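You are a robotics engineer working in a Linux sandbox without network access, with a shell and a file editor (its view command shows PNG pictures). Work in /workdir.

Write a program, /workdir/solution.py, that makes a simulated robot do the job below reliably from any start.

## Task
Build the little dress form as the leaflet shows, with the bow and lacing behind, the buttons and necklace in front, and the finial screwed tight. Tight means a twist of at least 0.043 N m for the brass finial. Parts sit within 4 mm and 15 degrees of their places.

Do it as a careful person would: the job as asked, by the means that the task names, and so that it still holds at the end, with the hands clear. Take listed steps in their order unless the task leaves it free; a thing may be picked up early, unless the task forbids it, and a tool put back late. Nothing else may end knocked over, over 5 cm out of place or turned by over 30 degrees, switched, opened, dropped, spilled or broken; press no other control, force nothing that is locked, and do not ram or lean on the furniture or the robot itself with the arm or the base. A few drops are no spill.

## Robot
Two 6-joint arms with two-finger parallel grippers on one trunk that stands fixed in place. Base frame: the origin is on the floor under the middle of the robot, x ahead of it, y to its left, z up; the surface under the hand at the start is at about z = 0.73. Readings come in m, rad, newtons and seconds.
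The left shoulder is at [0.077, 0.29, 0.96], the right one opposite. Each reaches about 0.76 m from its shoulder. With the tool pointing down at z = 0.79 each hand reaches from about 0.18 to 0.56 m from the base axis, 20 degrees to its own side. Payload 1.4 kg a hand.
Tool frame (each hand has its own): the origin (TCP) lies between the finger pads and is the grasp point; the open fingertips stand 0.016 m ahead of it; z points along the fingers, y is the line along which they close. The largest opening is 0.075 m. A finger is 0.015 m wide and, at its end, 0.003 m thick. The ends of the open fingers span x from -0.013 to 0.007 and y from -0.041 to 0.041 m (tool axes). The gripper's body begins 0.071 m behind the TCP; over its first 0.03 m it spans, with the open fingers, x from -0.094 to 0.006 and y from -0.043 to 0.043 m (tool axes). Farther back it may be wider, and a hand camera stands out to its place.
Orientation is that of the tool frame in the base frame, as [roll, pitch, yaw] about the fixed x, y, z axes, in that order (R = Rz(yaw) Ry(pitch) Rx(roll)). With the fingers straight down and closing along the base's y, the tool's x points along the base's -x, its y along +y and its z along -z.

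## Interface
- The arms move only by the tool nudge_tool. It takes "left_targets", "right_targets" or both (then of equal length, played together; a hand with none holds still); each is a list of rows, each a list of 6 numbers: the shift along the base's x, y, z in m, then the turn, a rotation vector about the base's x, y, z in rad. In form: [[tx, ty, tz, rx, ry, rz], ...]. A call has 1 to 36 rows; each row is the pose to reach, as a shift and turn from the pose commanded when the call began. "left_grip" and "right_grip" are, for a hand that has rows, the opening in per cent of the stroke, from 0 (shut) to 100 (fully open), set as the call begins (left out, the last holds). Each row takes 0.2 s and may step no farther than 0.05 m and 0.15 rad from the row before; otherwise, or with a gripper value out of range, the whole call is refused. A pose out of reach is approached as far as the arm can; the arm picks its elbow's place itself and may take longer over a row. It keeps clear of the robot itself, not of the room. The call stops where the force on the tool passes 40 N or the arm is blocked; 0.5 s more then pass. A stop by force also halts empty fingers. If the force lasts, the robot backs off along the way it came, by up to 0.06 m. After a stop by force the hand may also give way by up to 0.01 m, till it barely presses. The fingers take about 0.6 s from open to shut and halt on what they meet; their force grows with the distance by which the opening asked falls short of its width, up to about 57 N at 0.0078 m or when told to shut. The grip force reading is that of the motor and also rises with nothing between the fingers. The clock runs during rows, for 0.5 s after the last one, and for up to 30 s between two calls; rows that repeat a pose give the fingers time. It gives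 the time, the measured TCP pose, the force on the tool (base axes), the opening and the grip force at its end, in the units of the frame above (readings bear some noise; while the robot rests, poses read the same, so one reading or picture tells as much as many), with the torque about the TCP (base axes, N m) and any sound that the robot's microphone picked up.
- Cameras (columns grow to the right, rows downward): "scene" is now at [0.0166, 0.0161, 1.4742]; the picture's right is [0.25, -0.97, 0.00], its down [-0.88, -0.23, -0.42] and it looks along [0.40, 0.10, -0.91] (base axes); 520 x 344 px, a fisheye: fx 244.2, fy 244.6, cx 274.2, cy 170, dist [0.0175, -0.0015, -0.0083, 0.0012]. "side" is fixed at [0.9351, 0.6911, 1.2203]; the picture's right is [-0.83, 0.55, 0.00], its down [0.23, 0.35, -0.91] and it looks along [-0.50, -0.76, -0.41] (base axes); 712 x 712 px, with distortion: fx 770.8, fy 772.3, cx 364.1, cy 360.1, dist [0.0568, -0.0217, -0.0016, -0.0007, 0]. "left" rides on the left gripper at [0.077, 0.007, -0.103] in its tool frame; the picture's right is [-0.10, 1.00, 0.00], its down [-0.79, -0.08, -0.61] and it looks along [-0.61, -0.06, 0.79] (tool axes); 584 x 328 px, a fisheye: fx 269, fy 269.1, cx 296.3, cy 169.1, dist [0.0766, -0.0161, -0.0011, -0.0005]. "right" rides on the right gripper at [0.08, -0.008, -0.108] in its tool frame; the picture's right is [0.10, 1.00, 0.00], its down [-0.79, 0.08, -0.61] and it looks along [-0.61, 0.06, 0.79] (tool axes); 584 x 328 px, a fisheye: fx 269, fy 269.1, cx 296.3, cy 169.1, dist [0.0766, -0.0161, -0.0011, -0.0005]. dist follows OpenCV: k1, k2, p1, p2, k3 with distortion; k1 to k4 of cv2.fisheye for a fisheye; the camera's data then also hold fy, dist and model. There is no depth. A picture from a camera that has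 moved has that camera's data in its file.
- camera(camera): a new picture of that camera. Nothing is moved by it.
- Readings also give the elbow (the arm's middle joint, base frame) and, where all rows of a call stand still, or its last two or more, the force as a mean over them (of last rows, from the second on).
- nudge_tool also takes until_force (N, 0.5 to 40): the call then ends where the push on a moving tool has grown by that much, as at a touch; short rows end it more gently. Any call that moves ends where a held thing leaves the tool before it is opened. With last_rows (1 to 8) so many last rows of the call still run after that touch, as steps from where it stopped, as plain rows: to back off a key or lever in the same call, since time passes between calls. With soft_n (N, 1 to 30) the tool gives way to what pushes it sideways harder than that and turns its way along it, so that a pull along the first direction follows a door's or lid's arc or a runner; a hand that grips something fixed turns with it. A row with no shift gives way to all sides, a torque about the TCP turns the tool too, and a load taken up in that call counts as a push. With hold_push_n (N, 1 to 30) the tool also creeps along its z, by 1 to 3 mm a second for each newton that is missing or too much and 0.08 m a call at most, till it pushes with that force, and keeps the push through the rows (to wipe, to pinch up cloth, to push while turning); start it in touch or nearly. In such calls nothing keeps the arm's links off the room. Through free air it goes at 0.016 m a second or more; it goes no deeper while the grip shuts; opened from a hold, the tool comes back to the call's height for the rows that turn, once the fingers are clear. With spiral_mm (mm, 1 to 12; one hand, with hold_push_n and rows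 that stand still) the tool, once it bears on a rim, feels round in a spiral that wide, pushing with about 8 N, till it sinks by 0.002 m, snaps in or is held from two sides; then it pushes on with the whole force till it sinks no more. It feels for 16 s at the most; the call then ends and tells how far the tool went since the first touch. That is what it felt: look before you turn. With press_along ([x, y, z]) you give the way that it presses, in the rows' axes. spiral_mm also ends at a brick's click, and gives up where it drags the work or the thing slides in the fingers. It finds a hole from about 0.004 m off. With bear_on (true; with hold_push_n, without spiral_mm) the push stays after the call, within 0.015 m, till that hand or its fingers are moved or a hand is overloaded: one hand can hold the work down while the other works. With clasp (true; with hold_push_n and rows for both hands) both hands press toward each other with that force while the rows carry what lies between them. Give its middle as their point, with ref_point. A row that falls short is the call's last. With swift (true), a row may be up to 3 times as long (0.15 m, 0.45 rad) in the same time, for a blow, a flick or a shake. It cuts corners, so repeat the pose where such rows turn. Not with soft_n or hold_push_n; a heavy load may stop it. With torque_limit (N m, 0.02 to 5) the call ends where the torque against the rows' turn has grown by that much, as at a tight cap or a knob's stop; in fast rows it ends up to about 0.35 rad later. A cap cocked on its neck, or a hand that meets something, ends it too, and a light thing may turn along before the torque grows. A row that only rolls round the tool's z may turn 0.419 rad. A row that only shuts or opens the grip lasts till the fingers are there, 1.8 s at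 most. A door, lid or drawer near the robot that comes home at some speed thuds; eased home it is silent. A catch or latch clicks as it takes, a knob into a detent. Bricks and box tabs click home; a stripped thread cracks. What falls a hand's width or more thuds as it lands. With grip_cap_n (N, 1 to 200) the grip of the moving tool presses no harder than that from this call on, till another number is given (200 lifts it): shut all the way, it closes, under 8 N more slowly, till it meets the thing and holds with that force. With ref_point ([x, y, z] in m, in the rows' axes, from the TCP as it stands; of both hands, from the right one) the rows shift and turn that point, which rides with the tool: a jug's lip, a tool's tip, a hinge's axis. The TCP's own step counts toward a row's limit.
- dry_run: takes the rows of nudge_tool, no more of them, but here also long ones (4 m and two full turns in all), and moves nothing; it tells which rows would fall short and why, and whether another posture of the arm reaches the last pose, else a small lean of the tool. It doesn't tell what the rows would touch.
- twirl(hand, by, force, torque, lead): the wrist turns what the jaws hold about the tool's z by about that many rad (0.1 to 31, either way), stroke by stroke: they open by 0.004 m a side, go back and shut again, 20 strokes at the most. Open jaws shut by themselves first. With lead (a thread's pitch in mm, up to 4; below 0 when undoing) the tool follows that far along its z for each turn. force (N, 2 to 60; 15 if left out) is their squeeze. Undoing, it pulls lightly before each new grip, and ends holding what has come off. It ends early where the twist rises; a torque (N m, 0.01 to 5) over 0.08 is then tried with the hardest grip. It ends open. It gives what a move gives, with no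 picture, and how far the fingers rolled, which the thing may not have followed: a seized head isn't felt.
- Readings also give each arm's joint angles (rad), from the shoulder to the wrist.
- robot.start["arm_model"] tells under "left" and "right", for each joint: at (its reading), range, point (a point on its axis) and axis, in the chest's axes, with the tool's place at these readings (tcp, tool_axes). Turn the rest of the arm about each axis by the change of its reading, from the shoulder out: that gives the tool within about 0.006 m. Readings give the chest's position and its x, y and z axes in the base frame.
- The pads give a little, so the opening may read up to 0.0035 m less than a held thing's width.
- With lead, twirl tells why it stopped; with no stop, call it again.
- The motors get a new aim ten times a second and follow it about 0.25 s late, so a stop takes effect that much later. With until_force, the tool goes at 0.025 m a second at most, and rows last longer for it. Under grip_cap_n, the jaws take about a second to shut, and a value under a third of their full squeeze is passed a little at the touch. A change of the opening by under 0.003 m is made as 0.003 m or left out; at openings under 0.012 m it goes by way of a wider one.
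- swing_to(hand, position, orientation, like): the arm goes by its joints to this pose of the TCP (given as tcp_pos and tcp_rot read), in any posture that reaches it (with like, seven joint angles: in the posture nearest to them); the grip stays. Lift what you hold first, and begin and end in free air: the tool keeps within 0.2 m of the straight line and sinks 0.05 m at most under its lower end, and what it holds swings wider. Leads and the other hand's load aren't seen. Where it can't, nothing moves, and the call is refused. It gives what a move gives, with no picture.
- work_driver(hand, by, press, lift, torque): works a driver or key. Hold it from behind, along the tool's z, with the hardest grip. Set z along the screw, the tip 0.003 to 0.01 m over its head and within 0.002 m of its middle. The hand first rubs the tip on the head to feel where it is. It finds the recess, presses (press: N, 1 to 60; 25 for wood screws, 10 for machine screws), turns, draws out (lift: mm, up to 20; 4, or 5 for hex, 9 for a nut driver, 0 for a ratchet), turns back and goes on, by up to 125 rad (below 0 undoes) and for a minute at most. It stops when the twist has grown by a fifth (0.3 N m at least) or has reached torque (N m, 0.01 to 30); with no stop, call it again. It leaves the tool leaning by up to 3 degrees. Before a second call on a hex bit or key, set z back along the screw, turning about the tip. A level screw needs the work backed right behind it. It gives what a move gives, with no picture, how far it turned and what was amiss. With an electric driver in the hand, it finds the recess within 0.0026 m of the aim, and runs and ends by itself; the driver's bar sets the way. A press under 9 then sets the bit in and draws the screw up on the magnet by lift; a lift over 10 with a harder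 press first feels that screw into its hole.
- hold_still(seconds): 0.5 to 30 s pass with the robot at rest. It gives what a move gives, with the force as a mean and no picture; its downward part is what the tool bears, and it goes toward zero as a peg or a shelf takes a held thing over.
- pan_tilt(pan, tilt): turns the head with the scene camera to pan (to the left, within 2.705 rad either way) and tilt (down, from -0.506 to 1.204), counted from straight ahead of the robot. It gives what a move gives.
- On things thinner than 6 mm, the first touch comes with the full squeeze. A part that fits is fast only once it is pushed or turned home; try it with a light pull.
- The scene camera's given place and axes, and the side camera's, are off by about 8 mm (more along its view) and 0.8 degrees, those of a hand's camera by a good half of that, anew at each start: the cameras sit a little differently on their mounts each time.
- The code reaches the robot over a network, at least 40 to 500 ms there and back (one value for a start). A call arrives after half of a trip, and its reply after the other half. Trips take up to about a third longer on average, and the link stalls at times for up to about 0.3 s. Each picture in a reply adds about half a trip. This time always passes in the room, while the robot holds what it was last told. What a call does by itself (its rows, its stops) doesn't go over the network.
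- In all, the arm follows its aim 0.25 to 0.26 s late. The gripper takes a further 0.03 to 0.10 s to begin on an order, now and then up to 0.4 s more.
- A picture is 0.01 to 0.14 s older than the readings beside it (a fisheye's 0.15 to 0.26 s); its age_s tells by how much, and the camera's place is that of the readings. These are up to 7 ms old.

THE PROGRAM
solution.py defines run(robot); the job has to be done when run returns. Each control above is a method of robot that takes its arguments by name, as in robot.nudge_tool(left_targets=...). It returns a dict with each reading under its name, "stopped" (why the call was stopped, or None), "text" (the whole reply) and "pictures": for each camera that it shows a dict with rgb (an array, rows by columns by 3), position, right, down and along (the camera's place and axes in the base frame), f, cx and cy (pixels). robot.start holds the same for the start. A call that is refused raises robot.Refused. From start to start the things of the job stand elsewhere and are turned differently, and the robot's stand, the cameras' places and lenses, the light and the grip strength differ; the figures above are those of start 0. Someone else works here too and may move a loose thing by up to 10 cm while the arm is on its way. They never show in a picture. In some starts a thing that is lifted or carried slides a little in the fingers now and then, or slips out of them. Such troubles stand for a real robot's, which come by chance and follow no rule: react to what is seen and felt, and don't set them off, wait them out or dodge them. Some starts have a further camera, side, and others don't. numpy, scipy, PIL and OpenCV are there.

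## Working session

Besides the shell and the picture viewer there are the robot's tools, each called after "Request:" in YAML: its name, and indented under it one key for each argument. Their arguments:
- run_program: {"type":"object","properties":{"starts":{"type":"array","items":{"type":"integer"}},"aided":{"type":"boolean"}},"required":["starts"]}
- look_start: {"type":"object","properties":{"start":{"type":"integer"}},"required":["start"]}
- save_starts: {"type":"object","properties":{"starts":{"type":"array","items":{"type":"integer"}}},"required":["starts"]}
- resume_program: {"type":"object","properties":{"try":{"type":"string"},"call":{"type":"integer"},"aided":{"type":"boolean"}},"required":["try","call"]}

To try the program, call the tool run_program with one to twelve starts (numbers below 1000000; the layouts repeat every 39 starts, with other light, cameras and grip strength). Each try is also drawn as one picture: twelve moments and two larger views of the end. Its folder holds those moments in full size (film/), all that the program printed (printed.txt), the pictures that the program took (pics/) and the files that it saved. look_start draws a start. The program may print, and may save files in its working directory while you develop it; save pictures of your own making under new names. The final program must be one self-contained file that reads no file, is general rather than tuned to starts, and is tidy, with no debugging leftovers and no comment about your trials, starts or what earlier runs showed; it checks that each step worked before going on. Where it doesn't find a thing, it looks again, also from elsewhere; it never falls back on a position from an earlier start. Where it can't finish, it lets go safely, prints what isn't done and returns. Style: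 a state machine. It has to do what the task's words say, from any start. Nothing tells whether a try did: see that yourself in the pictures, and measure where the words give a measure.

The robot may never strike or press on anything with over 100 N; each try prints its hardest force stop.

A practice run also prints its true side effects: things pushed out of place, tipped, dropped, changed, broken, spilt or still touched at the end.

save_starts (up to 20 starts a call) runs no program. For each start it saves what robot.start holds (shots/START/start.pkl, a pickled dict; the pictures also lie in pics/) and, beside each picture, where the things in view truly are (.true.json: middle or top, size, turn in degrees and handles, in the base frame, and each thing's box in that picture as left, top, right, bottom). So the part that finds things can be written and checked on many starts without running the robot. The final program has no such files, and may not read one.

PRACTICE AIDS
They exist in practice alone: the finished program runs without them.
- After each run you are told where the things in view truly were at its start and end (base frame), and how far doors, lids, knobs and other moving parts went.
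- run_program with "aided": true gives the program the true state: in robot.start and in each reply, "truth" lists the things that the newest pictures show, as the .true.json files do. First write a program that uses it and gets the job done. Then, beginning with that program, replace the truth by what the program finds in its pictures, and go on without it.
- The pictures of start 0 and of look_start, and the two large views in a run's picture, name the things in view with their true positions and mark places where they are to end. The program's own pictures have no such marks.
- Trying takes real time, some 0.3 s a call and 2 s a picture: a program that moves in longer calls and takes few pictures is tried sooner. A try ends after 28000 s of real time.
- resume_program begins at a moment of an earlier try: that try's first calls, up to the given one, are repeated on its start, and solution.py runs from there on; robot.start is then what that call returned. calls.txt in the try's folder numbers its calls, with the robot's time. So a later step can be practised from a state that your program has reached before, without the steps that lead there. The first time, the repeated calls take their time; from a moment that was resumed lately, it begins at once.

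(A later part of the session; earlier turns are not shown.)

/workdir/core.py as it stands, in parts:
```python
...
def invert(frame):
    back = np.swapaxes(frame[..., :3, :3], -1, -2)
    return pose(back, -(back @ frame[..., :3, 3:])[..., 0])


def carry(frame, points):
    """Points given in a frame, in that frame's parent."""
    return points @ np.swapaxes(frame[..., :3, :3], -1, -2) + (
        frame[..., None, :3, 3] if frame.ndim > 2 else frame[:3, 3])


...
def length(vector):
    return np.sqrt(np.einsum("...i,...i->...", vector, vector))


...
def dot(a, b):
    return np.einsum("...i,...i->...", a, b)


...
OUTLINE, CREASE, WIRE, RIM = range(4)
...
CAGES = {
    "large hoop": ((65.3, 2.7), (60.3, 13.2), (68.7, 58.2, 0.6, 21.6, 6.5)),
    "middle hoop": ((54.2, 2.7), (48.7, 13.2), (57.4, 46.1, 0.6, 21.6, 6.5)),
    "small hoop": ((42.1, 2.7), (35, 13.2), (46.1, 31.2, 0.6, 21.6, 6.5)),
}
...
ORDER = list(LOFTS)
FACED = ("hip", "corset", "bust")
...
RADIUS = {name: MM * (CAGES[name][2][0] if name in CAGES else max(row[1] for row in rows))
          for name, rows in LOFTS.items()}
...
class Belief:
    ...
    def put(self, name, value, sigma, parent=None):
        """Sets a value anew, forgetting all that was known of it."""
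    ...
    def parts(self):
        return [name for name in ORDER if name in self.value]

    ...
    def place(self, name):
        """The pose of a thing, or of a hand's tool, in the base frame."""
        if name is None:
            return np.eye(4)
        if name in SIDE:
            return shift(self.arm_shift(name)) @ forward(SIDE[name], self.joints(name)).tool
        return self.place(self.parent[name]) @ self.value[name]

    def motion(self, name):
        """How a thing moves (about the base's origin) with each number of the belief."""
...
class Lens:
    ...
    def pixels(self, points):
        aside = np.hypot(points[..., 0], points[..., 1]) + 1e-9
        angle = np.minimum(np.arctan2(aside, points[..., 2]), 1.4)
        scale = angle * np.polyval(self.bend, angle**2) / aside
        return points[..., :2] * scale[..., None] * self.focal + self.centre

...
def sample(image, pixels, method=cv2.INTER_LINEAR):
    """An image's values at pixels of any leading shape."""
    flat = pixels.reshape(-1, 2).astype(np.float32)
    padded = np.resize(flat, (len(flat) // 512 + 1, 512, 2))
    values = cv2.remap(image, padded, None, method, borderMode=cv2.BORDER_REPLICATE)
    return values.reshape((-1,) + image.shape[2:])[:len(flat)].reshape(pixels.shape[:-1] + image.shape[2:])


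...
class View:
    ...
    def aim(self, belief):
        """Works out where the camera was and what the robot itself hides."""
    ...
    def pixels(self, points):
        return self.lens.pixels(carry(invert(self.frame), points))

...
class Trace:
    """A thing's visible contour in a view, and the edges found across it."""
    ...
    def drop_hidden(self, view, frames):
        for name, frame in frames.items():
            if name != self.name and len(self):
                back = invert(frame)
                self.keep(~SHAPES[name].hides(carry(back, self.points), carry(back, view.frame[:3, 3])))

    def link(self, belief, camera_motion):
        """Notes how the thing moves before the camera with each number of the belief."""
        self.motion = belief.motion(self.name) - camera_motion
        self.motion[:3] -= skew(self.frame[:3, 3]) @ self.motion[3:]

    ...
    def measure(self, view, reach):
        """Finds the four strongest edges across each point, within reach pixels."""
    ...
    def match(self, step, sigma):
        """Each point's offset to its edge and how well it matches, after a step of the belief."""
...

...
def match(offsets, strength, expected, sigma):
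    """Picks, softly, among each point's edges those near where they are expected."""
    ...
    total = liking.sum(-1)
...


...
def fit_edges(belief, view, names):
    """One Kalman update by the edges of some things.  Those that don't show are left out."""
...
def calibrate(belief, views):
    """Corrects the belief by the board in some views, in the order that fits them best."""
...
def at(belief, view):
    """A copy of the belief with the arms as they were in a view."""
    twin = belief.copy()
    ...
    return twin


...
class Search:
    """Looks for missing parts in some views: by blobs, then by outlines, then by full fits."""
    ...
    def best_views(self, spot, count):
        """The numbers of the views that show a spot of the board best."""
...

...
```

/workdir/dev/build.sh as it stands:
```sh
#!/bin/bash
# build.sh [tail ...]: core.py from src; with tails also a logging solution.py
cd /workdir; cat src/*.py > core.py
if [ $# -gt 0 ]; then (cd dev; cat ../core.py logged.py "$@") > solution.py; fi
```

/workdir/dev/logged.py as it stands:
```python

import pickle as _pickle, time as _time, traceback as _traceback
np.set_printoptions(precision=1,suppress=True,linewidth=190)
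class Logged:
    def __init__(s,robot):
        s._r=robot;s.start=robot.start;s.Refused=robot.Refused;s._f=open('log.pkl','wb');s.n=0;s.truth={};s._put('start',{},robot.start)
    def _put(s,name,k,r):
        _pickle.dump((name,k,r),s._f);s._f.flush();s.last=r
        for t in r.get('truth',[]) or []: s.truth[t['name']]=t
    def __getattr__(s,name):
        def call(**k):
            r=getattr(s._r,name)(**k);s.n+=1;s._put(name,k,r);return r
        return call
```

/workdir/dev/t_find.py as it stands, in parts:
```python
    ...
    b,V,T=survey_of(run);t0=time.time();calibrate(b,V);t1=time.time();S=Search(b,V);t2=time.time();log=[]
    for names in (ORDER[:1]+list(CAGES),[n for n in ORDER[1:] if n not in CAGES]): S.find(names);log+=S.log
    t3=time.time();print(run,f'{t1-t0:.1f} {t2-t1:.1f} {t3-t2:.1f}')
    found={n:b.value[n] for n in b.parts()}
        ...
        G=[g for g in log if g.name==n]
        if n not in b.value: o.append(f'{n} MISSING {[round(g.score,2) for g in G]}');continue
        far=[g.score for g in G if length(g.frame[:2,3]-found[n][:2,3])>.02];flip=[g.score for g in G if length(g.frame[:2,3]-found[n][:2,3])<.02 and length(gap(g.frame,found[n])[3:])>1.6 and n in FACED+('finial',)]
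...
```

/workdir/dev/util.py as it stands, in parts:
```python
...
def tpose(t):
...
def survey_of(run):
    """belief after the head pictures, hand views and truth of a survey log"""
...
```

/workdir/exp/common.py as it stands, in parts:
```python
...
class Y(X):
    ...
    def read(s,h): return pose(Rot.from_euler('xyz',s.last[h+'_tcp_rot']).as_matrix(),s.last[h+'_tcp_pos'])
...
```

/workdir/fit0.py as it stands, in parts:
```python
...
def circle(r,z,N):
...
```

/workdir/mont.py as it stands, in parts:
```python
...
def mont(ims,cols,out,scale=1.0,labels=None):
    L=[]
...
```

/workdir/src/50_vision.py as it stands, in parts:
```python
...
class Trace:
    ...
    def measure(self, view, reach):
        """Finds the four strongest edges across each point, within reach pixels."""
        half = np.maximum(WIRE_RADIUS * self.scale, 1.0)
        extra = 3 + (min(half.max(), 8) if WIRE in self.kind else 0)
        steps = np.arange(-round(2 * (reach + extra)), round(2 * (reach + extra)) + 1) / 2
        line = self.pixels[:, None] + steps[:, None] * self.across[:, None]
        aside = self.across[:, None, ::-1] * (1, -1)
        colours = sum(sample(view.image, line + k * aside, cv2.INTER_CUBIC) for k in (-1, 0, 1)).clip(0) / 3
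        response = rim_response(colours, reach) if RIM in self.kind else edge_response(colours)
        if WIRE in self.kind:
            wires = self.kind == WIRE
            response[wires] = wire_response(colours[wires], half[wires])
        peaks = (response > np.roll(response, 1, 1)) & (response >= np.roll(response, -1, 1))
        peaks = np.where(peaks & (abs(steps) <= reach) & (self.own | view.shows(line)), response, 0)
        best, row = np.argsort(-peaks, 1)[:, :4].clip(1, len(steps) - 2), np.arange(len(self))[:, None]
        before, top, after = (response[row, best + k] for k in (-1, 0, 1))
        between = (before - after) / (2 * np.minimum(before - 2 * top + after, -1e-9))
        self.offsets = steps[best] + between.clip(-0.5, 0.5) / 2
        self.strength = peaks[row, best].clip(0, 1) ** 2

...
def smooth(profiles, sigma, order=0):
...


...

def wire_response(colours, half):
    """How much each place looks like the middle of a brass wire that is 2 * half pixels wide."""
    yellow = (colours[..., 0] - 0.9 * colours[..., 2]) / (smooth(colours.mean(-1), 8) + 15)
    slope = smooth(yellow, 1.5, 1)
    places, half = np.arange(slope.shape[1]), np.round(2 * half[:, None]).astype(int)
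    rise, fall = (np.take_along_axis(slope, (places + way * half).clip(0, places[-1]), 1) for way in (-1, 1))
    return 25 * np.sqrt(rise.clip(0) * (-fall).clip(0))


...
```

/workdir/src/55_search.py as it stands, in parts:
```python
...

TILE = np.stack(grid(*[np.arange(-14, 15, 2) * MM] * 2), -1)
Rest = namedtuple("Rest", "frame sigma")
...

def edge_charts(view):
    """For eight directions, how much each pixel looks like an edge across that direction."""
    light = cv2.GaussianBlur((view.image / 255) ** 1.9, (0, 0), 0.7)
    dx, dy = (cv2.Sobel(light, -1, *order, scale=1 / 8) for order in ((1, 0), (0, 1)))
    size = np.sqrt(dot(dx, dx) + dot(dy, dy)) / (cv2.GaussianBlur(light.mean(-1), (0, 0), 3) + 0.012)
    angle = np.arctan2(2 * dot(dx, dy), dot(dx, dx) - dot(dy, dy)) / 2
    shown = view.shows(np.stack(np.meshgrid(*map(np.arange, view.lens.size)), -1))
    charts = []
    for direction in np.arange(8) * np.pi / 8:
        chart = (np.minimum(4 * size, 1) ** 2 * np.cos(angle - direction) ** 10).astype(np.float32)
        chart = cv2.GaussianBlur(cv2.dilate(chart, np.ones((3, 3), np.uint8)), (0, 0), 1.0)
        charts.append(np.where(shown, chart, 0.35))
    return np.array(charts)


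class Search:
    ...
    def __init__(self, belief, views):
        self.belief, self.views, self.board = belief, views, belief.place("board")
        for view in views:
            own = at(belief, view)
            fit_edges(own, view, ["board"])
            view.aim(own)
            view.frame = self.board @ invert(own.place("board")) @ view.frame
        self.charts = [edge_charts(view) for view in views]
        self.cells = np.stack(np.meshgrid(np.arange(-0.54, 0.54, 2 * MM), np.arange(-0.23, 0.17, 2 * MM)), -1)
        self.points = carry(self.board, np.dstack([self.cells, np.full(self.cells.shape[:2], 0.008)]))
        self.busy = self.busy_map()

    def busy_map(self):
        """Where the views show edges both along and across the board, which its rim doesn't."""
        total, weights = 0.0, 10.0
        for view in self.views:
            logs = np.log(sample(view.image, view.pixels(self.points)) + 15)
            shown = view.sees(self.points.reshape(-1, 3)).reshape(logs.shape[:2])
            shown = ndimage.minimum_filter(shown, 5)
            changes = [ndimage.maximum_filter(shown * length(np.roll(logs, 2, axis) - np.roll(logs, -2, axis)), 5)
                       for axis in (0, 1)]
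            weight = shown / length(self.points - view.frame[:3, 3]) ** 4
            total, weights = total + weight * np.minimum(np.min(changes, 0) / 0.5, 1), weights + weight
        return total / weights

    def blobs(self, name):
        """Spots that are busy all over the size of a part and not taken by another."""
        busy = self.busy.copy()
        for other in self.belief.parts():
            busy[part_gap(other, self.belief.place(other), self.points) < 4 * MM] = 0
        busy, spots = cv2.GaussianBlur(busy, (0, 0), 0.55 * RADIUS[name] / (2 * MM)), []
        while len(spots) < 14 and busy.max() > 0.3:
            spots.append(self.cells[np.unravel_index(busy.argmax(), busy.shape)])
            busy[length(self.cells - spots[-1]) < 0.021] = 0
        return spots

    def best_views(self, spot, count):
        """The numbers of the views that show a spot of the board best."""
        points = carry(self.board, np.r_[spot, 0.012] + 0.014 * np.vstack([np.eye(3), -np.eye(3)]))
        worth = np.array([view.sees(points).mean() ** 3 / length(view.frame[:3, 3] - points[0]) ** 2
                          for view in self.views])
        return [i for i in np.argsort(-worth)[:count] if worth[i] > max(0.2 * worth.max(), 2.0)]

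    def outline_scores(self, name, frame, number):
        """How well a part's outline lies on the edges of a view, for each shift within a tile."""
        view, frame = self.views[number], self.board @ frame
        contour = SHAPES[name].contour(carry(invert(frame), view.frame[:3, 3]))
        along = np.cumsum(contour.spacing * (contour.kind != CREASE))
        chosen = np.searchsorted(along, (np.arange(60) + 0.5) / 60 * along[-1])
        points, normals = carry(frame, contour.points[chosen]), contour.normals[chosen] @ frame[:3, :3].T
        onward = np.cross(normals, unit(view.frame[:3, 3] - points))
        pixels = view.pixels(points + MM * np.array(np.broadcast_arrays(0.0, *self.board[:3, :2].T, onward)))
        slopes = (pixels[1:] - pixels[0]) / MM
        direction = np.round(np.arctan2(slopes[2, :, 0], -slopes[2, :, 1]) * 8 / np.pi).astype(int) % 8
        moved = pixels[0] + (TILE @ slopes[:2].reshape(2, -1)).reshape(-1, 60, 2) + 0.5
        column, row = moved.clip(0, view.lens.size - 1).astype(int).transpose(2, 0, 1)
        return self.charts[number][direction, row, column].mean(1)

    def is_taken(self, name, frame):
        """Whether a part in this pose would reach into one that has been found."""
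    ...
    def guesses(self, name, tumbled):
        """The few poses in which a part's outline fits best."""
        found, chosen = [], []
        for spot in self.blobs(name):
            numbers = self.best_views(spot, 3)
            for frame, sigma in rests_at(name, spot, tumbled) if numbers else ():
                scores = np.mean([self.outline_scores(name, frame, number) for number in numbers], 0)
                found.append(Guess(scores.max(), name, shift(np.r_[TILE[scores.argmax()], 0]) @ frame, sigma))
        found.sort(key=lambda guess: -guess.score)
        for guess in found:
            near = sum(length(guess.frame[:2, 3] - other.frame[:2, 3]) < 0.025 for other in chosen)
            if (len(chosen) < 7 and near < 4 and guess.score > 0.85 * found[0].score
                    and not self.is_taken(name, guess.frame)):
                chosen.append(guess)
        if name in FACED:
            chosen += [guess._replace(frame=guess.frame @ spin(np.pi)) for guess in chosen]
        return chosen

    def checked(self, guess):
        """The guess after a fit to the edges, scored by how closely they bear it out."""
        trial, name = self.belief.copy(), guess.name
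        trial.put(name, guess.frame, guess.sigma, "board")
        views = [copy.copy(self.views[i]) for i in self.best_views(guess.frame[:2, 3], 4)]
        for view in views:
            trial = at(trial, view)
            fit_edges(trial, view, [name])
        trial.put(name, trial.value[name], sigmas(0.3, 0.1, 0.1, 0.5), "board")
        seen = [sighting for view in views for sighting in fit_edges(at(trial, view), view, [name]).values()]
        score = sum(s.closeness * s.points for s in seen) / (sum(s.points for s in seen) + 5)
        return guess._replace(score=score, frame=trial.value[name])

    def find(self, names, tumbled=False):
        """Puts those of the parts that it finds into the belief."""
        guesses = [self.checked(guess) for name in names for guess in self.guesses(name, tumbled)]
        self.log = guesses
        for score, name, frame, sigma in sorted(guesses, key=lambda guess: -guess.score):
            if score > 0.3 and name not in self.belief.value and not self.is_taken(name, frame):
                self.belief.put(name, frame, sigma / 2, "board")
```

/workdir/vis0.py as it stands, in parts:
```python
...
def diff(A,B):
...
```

View /workdir/pics/a.png

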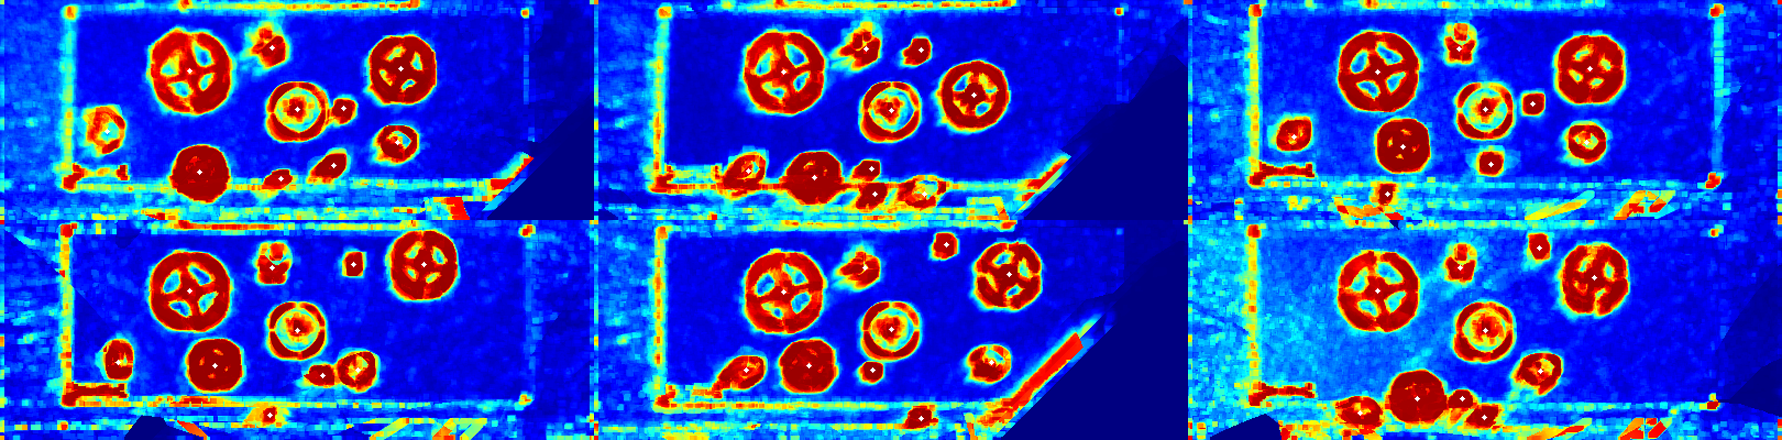

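```bash
cd /workdir; python - <<'E'
p='/workdir/src/55_search.py';s=open(p).read()
s=s.replace('''        while len(spots) < 14 and busy.max() > 0.3:
            spots.append(self.cells[np.unravel_index(busy.argmax(), busy.shape)])
            busy[length(self.cells - spots[-1]) < 0.021] = 0
''','''        while len(spots) < (8 if RADIUS[name] > 0.04 else 22) and busy.max() > 0.35:
            spots.append(self.cells[np.unravel_index(busy.argmax(), busy.shape)])
            busy[length(self.cells - spots[-1]) < max(0.02, RADIUS[name])] = 0
''')
s=s.replace('''            logs = np.log(sample(view.image, view.pixels(self.points)) + 15)
''','''            logs = np.log(sample(cv2.GaussianBlur(view.image, (0, 0), 0.8), view.pixels(self.points)) + 15)
''')
s=s.replace('''            if (len(chosen) < 7 and near < 4 and guess''','''            if (len(chosen) < 2 * most and near < most and guess''').replace('''        found, chosen = [], []
''','''        found, chosen, most = [], [], 8 if name == "finial" or tumbled else 3
''')
s=s.replace('''    def find(self, names, tumbled=False):
        """Puts those of the parts that it finds into the belief."""
        guesses = [self.checked(guess) for name in names for guess in self.guesses(name, tumbled)]
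        self.log = guesses
        for score, name, frame, sigma in sorted(guesses, key=lambda guess: -guess.score):
            if score > 0.3 and name not in self.belief.value and not self.is_taken(name, frame):
                self.belief.put(name, frame, sigma / 2, "board")
''','''    def find(self, tumbled=False):
        """Puts those of the missing parts that it finds into the belief, the large ones first."""
        self.log = []
        for group in (CAGES, ["foot"], FACED, ["column", "neck"], ["finial"]):
            guesses = [self.checked(guess) for name in group if name not in self.belief.value
                       for guess in self.guesses(name, tumbled)]
            self.log += guesses
            for score, name, frame, sigma in sorted(guesses, key=lambda guess: -guess.score):
                if score > 0.3 and name not in self.belief.value and not self.is_taken(name, frame):
                    self.belief.put(name, frame, sigma / 2, "board")
''')
open(p,'w').write(s)
p='/workdir/dev/t_find.py';s=open(p).read()
s=s.replace("    for names in (ORDER[:1]+list(CAGES),[n for n in ORDER[1:] if n not in CAGES]): S.find(names);log+=S.log\n","    S.find();log=S.log\n").replace("{[round(g.score,2) for g in G]}","{max([g.score for g in G]+[0]):.2f}")
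open(p,'w').write(s)
E
cd dev; bash build.sh; cat > both.sh <<'E'
#!/bin/bash
# both.sh script run1 run2 ... : two processes
export OMP_NUM_THREADS=1 OPENBLAS_NUM_THREADS=1; s=$1; shift; a=("$@"); n=$(( (${#a[@]}+1)/2 ))
python $s "${a[@]:0:$n}" > /tmp/o1 2>&1 & python $s "${a[@]:$n}" > /tmp/o2 2>&1; wait; cat /tmp/o1 /tmp/o2
E
bash both.sh t_find.py $(ls ../runs | grep '^02[34]_')
```

```text
023_start0 2.8 3.2 14.1
     foo 0.89 0.3mm -2d | col 0.75 0.7mm -2d | lar 0.75 1.1mm 0d | mid 0.75 0.6mm 0d | sma 0.68 0.8mm -0d | hip 0.67/f0.43 0.9mm 2d | cor 0.68/f0.44 0.2mm 1d | bus 0.71/o0.38/f0.51 0.4mm 0d | nec 0.77 1.0mm 0d | fin 0.61/f0.49 1.2mm lean89/90 dy2
023_start1 2.4 3.2 15.1
     foo 0.73 0.5mm 6d | col 0.80 0.8mm 2d | lar 0.75 0.4mm 0d | mid 0.67 0.3mm -0d | sma 0.77 0.8mm -0d | hip 0.69/f0.45 0.6mm -0d | cor 0.75/f0.49 0.8mm 1d | bus 0.75/o0.38/f0.53 0.9mm -0d | nec 0.74/o0.45 0.3mm 0d | fin 0.60/o0.53/f0.46 2.3mm lean90/90 dy-7
024_start10 2.7 3.2 14.9
     foo 0.69 0.5mm -13d | col 0.63 0.7mm -5d | lar 0.68 0.6mm -0d | mid 0.58 0.7mm 0d | sma 0.58 0.9mm -0d | hip 0.66/o0.35/f0.39 1.0mm 1d | cor 0.71/f0.53 0.7mm 0d | bus 0.64/o0.34/f0.40 7.6mm -1d lean18/18 | nec 0.65 0.5mm 0d | fin 0.60/o0.46/f0.40 0.3mm lean88/90 dy7
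024_start16 1.9 2.4 12.6
     foo 0.78 0.6mm -4d | col 0.77 1.8mm -4d | lar 0.69 1.5mm 0d | mid 0.74 0.3mm 0d | sma 0.78 2.3mm -0d | hip 0.65/f0.40 1.6mm 3d | cor 0.67/f0.43 1.1mm 1d | bus 0.75/o0.33/f0.45 3.3mm 0d | nec 0.75 0.7mm 0d | fin 0.50/o0.47 220.8mm lean93/90 dy-50
024_start17 1.5 2.3 9.7
     foo 0.81 0.9mm -7d | col 0.78 1.5mm 7d | lar 0.70 1.1mm -0d | mid 0.71 1.2mm 0d | sma 0.74 0.7mm -0d | hip 0.63/f0.39 2.0mm 0d | cor 0.70/o0.31/f0.43 0.3mm 1d | bus 0.62/f0.46 1.7mm 0d | nec 0.73 1.0mm 0d | fin 0.60/f0.30 1.3mm lean90/90 dy3
024_start19 2.0 2.7 11.5
     foo 0.73 0.2mm 2d | col 0.60/o0.27 0.9mm -2d | lar 0.69 0.5mm 0d | mid 0.66 0.9mm -0d | sma 0.73 0.5mm -0d | hip 0.64/f0.48 4.7mm 5d lean14/13 | cor 0.65/f0.51 0.2mm 1d | bus 0.75/f0.37 0.3mm 0d | nec 0.78 0.1mm 0d | fin 0.64/f0.40 0.3mm lean90/90 dy2
024_start23 2.1 2.8 14.1
     foo 0.85 1.4mm 3d | col 0.72 0.8mm 11d | lar 0.71 1.1mm 0d | mid 0.76 1.1mm -0d | sma 0.77 1.6mm -0d | hip 0.75/o0.35/f0.51 6.6mm -6d lean15/14 | cor 0.69/o0.40/f0.44 1.4mm 2d | bus 0.78/f0.54 2.1mm -1d | nec 0.77/o0.48 1.1mm 0d | fin 0.64/f0.41 0.7mm lean90/90 dy1
024_start27 2.5 2.7 11.5
     foo 0.72 0.5mm -8d | col 0.72 0.5mm -1d | lar 0.73 1.0mm -0d | mid 0.69 1.2mm 0d | sma 0.62 0.8mm 0d | hip 0.67/f0.46 0.5mm -1d | cor 0.71/o0.40/f0.48 0.7mm 2d | bus 0.72/f0.46 0.8mm -0d | nec 0.76 1.4mm 0d | fin 0.61/o0.51/f0.46 0.7mm lean94/98 dy-1
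024_start29 2.5 2.7 11.1
     foo 0.77 0.2mm 3d | col 0.73 0.4mm 3d | lar 0.64 1.0mm 0d | mid 0.70 0.4mm -0d | sma 0.63 0.8mm 0d | hip 0.69/f0.53 6.1mm -1d lean18/17 | cor 0.69/o0.36/f0.43 1.0mm 1d | bus 0.74/f0.49 0.3mm -0d | nec 0.70 0.7mm 0d | fin 0.63 0.2mm lean0/0 dy-157
024_start32 6.5 2.9 13.0
     foo 0.82 0.3mm -3d | col 0.59 0.8mm -4d | lar 0.63 1.1mm 0d | mid 0.56 0.5mm 0d | sma 0.69 0.7mm -0d | hip 0.51/o0.40/f0.39 0.7mm -2d | cor 0.67/o0.38/f0.42 1.1mm 1d | bus 0.70/f0.48 0.8mm 2d | nec 0.66 0.2mm 0d | fin 0.45/o0.39/f0.44 5.2mm lean85/90 dy89
024_start36 2.1 2.5 12.5
     foo 0.80 0.2mm -3d | col 0.75 0.7mm 11d | lar 0.66 0.5mm -0d | mid 0.67 0.5mm 0d | sma 0.67 0.4mm -0d | hip 0.64/f0.54 6.5mm 3d lean21/21 | cor 0.71/f0.48 0.2mm 1d | bus 0.73/o0.36/f0.47 0.3mm -0d | nec 0.77 0.1mm 0d | fin 0.65 0.2mm lean0/0 dy100
024_start5 2.0 2.8 11.3
     foo 0.82 1.3mm -6d | col 0.69 0.2mm 6d | lar 0.78 1.2mm 0d | mid 0.72 1.1mm -0d | sma 0.71 1.7mm -0d | hip 0.65/f0.44 0.8mm 2d | cor 0.70/f0.42 0.9mm 2d | bus 0.76/f0.52 1.6mm -1d | nec 0.77/o0.46 0.9mm 0d | fin 0.76/f0.46 1.0mm lean0/0 dy-98
024_start6 2.3 2.8 9.3
     foo 0.86 0.4mm -2d | col 0.74 0.8mm -3d | lar 0.75 1.0mm 0d | mid 0.69 0.7mm 0d | sma 0.70 1.2mm 0d | hip 0.68/f0.50 0.8mm 2d | cor 0.68/f0.55 0.3mm 1d | bus 0.76/o0.38/f0.54 0.9mm -0d | nec 0.74 0.6mm 0d | fin 0.68/f0.47 0.9mm lean90/90 dy-1
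024_start7 5.5 3.0 13.2
     foo 0.82 1.1mm -2d | col 0.69/o0.00 0.7mm 2d | lar 0.66 1.2mm -0d | mid 0.61 0.3mm 0d | sma 0.58 1.2mm -0d | hip 0.41/o0.30/f0.34 4.0mm -172d lean0/16 | cor 0.71/f0.47 1.8mm 2d | bus 0.75/o0.38/f0.53 1.2mm -0d | nec 0.73/o0.48 0.8mm 0d | fin 0.73/o0.00/f0.48 1.1mm lean90/90 dy-0
```

```bash
cd /workdir/dev; cat >> util.py <<'E'
def crop(b,v,point,half=40,s=4,names=(),gamma=.8):
    """enlarged crop round a world point, with the outlines of some things"""
    v.aim(b);u=v.pixels(point);M=np.array([[s,0,(half-u[0])*s],[0,s,(half-u[1])*s]])
    im=cv2.warpAffine((255*(v.image[:,:,::-1]/255.)**gamma).astype(np.uint8),M,(2*half*s,)*2,flags=cv2.INTER_CUBIC)
    fr={n:b.place(n) for n in b.parts()}
    for n in names:
        if n not in b.value: continue
        t=Trace(v,b,n);t.drop_hidden(v,fr)
        if len(t)<3: continue
        t.link(b,b.motion(v.camera));t.measure(v,3);w=t.match(np.zeros(len(b.cov)),.8)[1]
        for p,ww in zip(t.pixels,w): cv2.circle(im,tuple(np.round((M@np.r_[p,1])*8).astype(int)),9,(0,255,0) if ww>.5 else (0,0,255),-1,cv2.LINE_AA,3)
    return im
E
cat > t_crop.py <<'E'
from util import *
ims=[]
for run,n in [('024_start16','finial'),('024_start32','finial'),('023_start1','finial'),('024_start7','hip')]:
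    b,V,T=survey_of(run);calibrate(b,V);S=Search(b,V);S.find();p=carry(invert(tpose(T['board'])),np.array(T[n]['centre']))
    print([(round(g.score,2),(g.frame[:3,3]-p)*1000) for g in S.log if g.name==n][:10])
    I=S.best_views(p[:2],6)
    for i in I:
        c=at(b,V[i]);fit_edges(c,V[i],['board']);ims.append(crop(c,V[i],carry(c.place('board'),p),names=[n],half=38))
    ims+=[ims[0]*0]*(6-len(I))
mont(ims,6,'/workdir/pics/a.png',1)
E
export OMP_NUM_THREADS=1 OPENBLAS_NUM_THREADS=1; python t_crop.py
```

```text
[(np.float64(0.38), array([-4.35,  1.18, -9.02])), (np.float64(0.42), array([-11.18,  -3.96,   0.19])), (np.float64(0.35), array([-0.84, -1.64, -9.  ])), (np.float64(0.4), array([-14.12,  -1.17,  -0.42])), (np.float64(0.5), array([-227.74,   39.78,    8.16])), (np.float64(0.39), array([-3.77, 14.54, -0.23])), (np.float64(0.33), array([ -2.64, -12.71,  -0.42])), (np.float64(0.47), array([-202.4 ,   40.81,    8.13]))]
[(np.float64(0.41), array([-9.33, -8.35,  0.05])), (np.float64(0.45), array([ 4.94,  3.63, -0.05])), (np.float64(0.37), array([6.27, 3.01, 0.09])), (np.float64(0.44), array([ 1.93, -2.01, -9.09])), (np.float64(0.39), array([ -9.36, -13.34,   0.02])), (np.float64(0.39), array([ -6.43, -12.22,  -1.05])), (np.float64(0.41), array([ 3.18,  3.69, -0.2 ])), (np.float64(0.4), array([-5.87, -8.01, -9.05]))]
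[(np.float64(0.48), array([-353.44,   43.54,    8.81])), (np.float64(0.45), array([ 0.57, -5.34, -0.92])), (np.float64(0.49), array([-329.25,   43.3 ,    8.53])), (np.float64(0.45), array([-10.02,  -3.06,  -0.95])), (np.float64(0.45), array([-334.3 ,   43.51,   -0.01])), (np.float64(0.47), array([-11.2 ,  -0.42,  -0.96])), (np.float64(0.6), array([-5.92, -8.34, -0.87])), (np.float64(0.46), array([ 3.98,  1.9 , -0.69])), (np.float64(0.43), array([ 1.99, -8.79, -0.33])), (np.float64(0.58), array([-4.76, -9.36, -1.18]))]
[(np.float64(0.41), array([ -3.33,   1.07, -23.83])), (np.float64(0.4), array([ -4.18,   1.45, -23.85])), (np.float64(0.25), array([ -4.06,   2.93, -24.01])), (np.float64(0.3), array([-141.  ,   -2.63,  -23.93])), (np.float64(0.34), array([ -3.6 ,   5.56, -23.79])), (np.float64(0.27), array([ -4.82,   2.99, -23.95])), (np.float64(0.41), array([ -2.71,   1.74, -23.82])), (np.float64(0.28), array([-141.5 ,   -0.65,  -23.9 ]))]
```

View /workdir/pics/a.png

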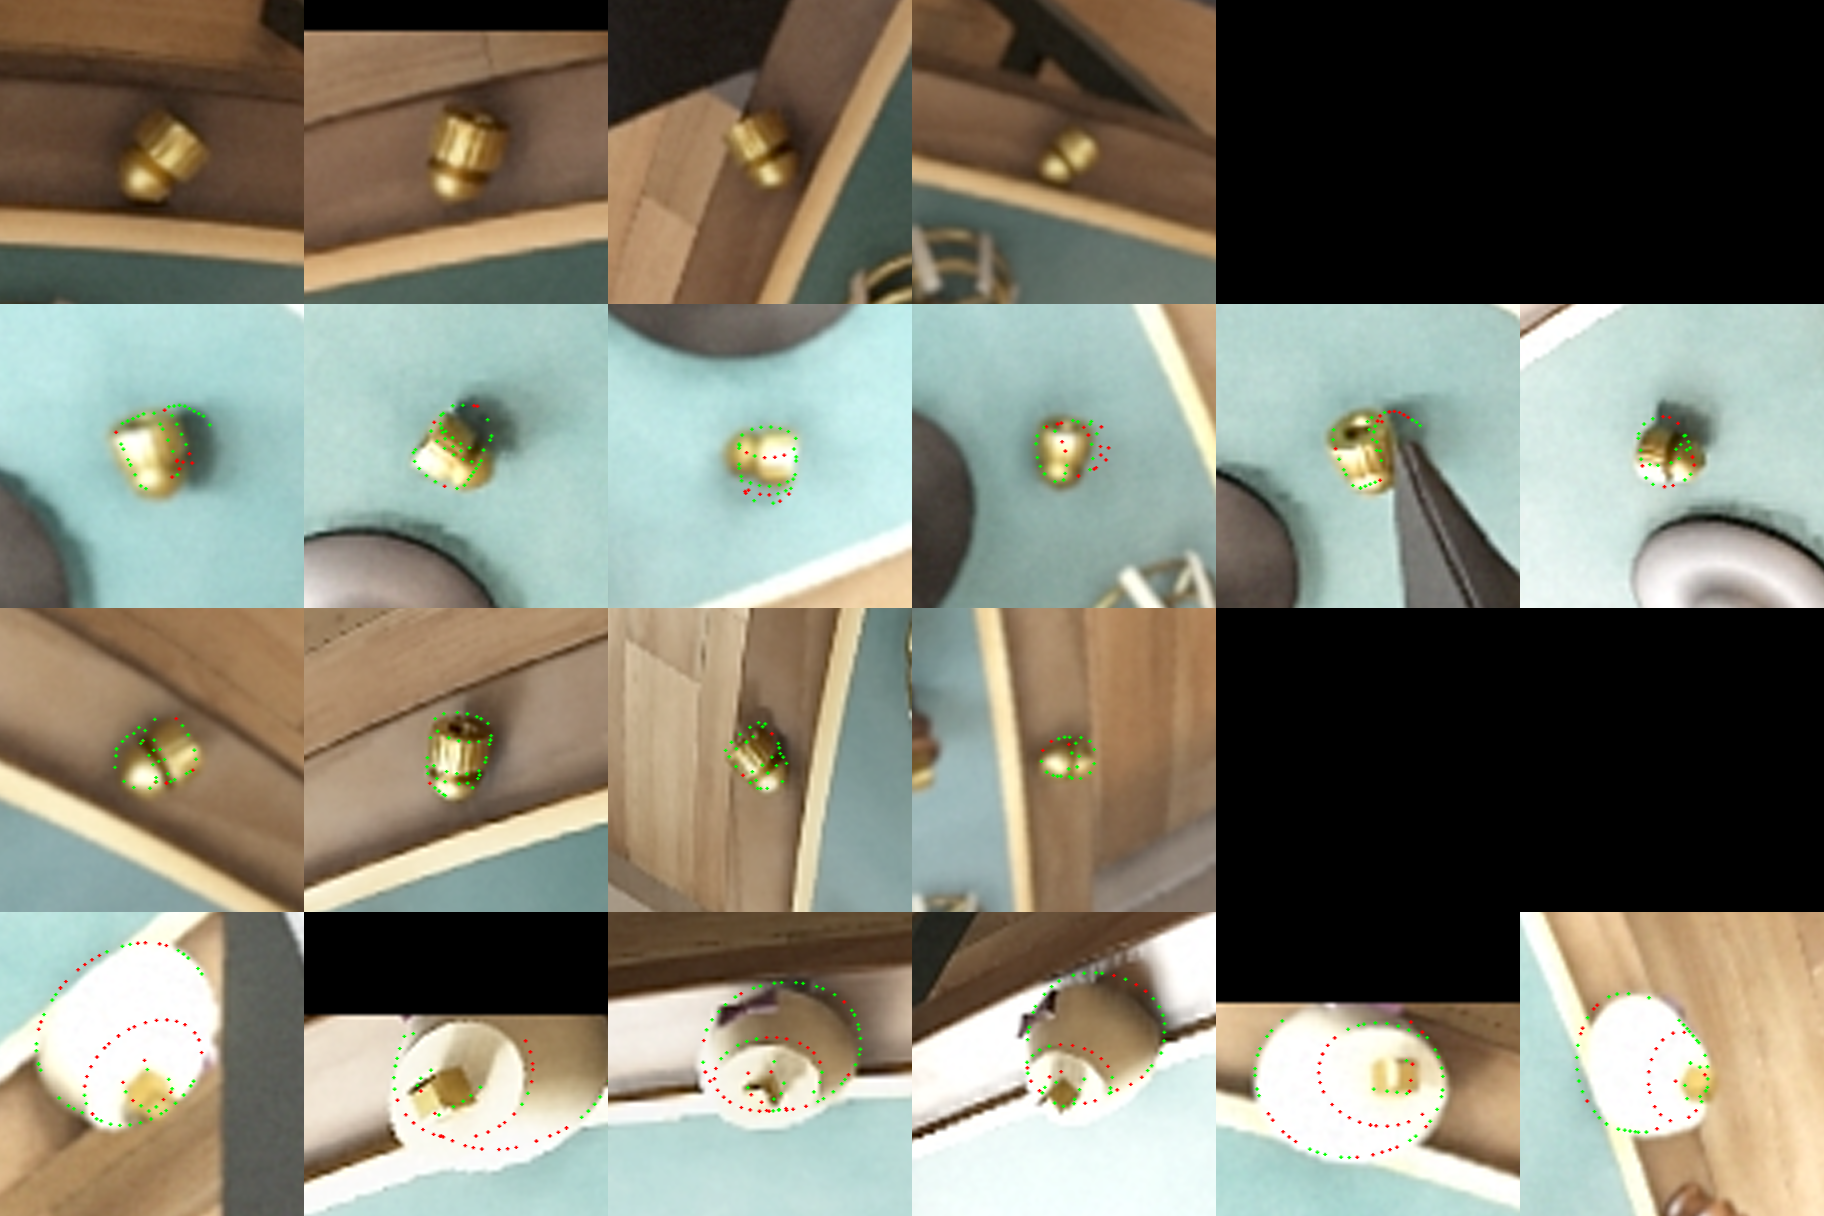

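```bash
cd /workdir; python - <<'E'
p='/workdir/src/50_vision.py';s=open(p).read()
s=s.replace('''        if WIRE in self.kind:
            wires''','''        if self.name == "finial":
            response[self.kind == OUTLINE] = brass_response(colours[self.kind == OUTLINE])
        if WIRE in self.kind:
            wires''')
s=s.replace('''def wire_response(''','''def hues(colours):
    """How much warmer than green, and how much yellower than blue, colours are."""
    return -np.diff(np.log(colours + 15), axis=-1)


def brass_response(colours):
    """Like edge_response, but for a step out of brass, which highlights and shadows don't make."""
    return 20 * length((-smooth(hues(colours), 2, 1)).clip(0))


def wire_response(''')
open(p,'w').write(s)
p='/workdir/src/55_search.py';s=open(p).read()
s=s.replace("np.arange(-14, 15, 2)","np.arange(-20, 21, 2)").replace("< max(0.02, RADIUS[name])] = 0","< max(0.025, 0.8 * RADIUS[name])] = 0").replace("(8 if RADIUS[name] > 0.04 else 22)","(8 if RADIUS[name] > 0.04 else 18)")
s=s.replace('''def edge_charts(view):
    """For eight directions, how much each pixel looks like an edge across that direction."""
    light = cv2.GaussianBlur((view.image / 255) ** 1.9, (0, 0), 0.7)
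    dx, dy = (cv2.Sobel(light, -1, *order, scale=1 / 8) for order in ((1, 0), (0, 1)))
    size = np.sqrt(dot(dx, dx) + dot(dy, dy)) / (cv2.GaussianBlur(light.mean(-1), (0, 0), 3) + 0.012)
''','''def edge_charts(view, by_hue):
    """For eight directions, how much each pixel looks like an edge across that direction."""
    image = cv2.GaussianBlur(view.image, (0, 0), 0.7)
    image = hues(image) if by_hue else (image / 255) ** 1.9
    dx, dy = (cv2.Sobel(image, -1, *order, scale=1 / 8) for order in ((1, 0), (0, 1)))
    level = 0.45 if by_hue else cv2.GaussianBlur(image.mean(-1), (0, 0), 3) + 0.012
    size = np.sqrt(dot(dx, dx) + dot(dy, dy)) / level
''')
s=s.replace("        self.charts = [edge_charts(view) for view in views]\n","        self.charts = {}\n")
s=s.replace('''        return self.charts[number][direction, row, column].mean(1)
''','''        key = number, name == "finial"
        if key not in self.charts:
            self.charts[key] = edge_charts(view, key[1])
        return self.charts[key][direction, row, column].mean(1)
''')
s=s.replace('''    def best_views(self, spot, count):
        """The numbers of the views that show a spot of the board best."""
        points = carry(self.board, np.r_[spot, 0.012] + 0.014 * np.vstack([np.eye(3), -np.eye(3)]))
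''','''    def best_views(self, name, spot, count):
        """The numbers of the views that would show a part at a spot best."""
        points = np.vstack([np.eye(3), -np.eye(3)]) * (RADIUS[name], RADIUS[name], 0.018)
        points = carry(self.board, points + np.r_[spot, 0.018])
''').replace("self.best_views(spot, 3)","self.best_views(name, spot, 3)").replace("self.best_views(guess.frame[:2, 3], 4)","self.best_views(name, guess.frame[:2, 3], 4)")
s=s.replace("np.where(shown, chart, 0.35))\n    return np.array(charts)","np.where(shown, chart, 0.35))\n    return np.array(charts, np.float16)").replace("[direction, row, column].mean(1)","[direction, row, column].mean(1, np.float32)")
open(p,'w').write(s)
p='/workdir/dev/t_crop.py';s=open(p).read()
s=s.replace("best_views(p[:2],6)","best_views(n,p[:2],6)").replace("    print([(round(g.score,2),(g.frame[:3,3]-p)*1000) for g in S.log if g.name==n][:10])\n","")
open(p,'w').write(s)
E
cd dev; bash build.sh; bash both.sh t_find.py $(ls ../runs | grep '^02[34]_') | sed 's/| lar.*| hip/| hip/'
```

```text
023_start0 2.7 1.5 15.7
     foo 0.86 0.3mm -2d | col 0.75 0.7mm -3d | hip 0.67/f0.34 0.8mm 1d | cor 0.68/f0.44 0.2mm 1d | bus 0.72/o0.37/f0.51 0.5mm 0d | nec 0.77 1.0mm 0d | fin 0.51/o0.39/f0.50 2.8mm lean99/90 dy5
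023_start1 2.0 1.0 12.8
     foo 0.78 0.6mm 2d | col 0.79 0.7mm 1d | hip 0.71/f0.44 0.6mm -1d | cor 0.76/f0.49 0.8mm 1d | bus 0.76/o0.38/f0.53 0.8mm -0d | nec 0.74/o0.45 0.3mm 0d | fin 0.43/f0.35 2.5mm lean88/90 dy-5
024_start10 1.6 1.2 20.0
     foo 0.70 0.5mm -11d | col 0.63 0.6mm -5d | hip 0.66/f0.38 0.9mm 2d | cor 0.71/o0.36/f0.53 0.8mm 0d | bus 0.64/o0.34/f0.39 7.6mm -1d lean17/18 | nec 0.65 0.5mm 0d | fin 0.55/f0.33 0.6mm lean89/90 dy2
024_start16 2.8 1.7 17.2
     foo 0.78 0.6mm -2d | col 0.77 1.7mm -3d | hip 0.66/f0.43 1.6mm 3d | cor 0.68/f0.47 1.3mm 1d | bus 0.77/o0.36/f0.43 3.4mm 0d | nec 0.75 0.7mm 0d | fin 0.54 2.5mm lean84/90 dy-0
024_start17 1.7 1.1 15.6
     foo 0.81 0.8mm -12d | col 0.78 1.6mm 6d | hip 0.65/f0.40 2.1mm 0d | cor 0.70/o0.31/f0.44 0.3mm 2d | bus 0.62/f0.46 1.8mm 0d | nec 0.73 1.1mm 0d | fin 0.51/f0.35 1.9mm lean88/90 dy4
024_start19 1.8 1.4 13.1
     foo 0.73 0.2mm 1d | col 0.60/o0.27 0.8mm -1d | hip 0.64/f0.45 4.8mm 5d lean14/13 | cor 0.65/o0.32/f0.51 0.1mm 1d | bus 0.75/f0.51 0.4mm 0d | nec 0.78 0.1mm 0d | fin 0.52/f0.40 0.7mm lean88/90 dy-1
024_start23 2.2 1.4 17.5
     foo 0.85 1.4mm 3d | col 0.73 0.8mm 9d | hip 0.75/o0.35/f0.51 6.7mm -7d lean15/14 | cor 0.69/o0.39/f0.45 1.3mm 1d | bus 0.78/f0.54 2.1mm -0d | nec 0.77 1.1mm 0d | fin 0.64/f0.30 1.4mm lean89/90 dy1
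024_start27 2.7 1.5 15.6
     foo 0.72 0.5mm -6d | col 0.72 0.5mm -2d | hip 0.67/f0.40 0.5mm -1d | cor 0.71/o0.40/f0.48 0.7mm 2d | bus 0.73/f0.46 0.8mm -0d | nec 0.76 1.4mm 0d | fin 0.41/f0.34 0.4mm lean98/98 dy-2
024_start29 1.6 1.2 13.1
     foo 0.77 0.2mm 2d | col 0.73 0.4mm 3d | hip 0.69/f0.56 6.1mm -1d lean18/17 | cor 0.69/o0.36/f0.44 1.0mm 1d | bus 0.74/f0.50 0.3mm -1d | nec 0.70 0.7mm 0d | fin 0.52 0.5mm lean0/0 dy-19
024_start32 4.5 1.1 13.8
     foo 0.79 0.3mm -4d | col 0.60 0.8mm -4d | hip 0.56/o0.36/f0.38 0.8mm -2d | cor 0.66/o0.38/f0.43 1.1mm 2d | bus 0.70/o0.00/f0.48 0.8mm 1d | nec 0.66 0.2mm 0d | fin 0.55/f0.29 1.3mm lean89/90 dy-1
024_start36 2.1 1.5 20.0
     foo 0.81 0.2mm -8d | col 0.75 0.7mm 9d | hip 0.66/f0.50 6.5mm 3d lean21/21 | cor 0.69/f0.41 0.2mm 1d | bus 0.76/o0.42/f0.48 0.3mm -0d | nec 0.77 0.1mm 0d | fin 0.52/f0.44 0.3mm lean0/0 dy-70
024_start5 2.7 1.6 13.7
     foo 0.82 1.3mm -6d | col 0.69 0.2mm 7d | hip 0.65/f0.46 0.8mm 2d | cor 0.70/f0.42 1.0mm 2d | bus 0.77/f0.51 1.6mm -1d | nec 0.77/o0.45 0.9mm 0d | fin 0.49/f0.43 1.7mm lean0/0 dy-50
024_start6 1.8 1.2 14.2
     foo 0.86 0.4mm -2d | col 0.74 0.8mm -3d | hip 0.66/f0.50 0.8mm 1d | cor 0.68/f0.55 0.3mm 1d | bus 0.76/f0.51 0.8mm -0d | nec 0.74 0.6mm 0d | fin 0.40/f0.36 1.5mm lean98/90 dy3
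024_start7 6.4 1.6 20.9
     foo 0.83 1.0mm -3d | col 0.69 0.7mm 3d | hip 0.46/o0.33/f0.31 4.1mm -179d lean0/16 | cor 0.70/f0.51 1.8mm 1d | bus 0.74/o0.44/f0.59 1.3mm 0d | nec 0.75/o0.48 0.7mm 0d | fin 0.59 1.5mm lean88/90 dy5
```

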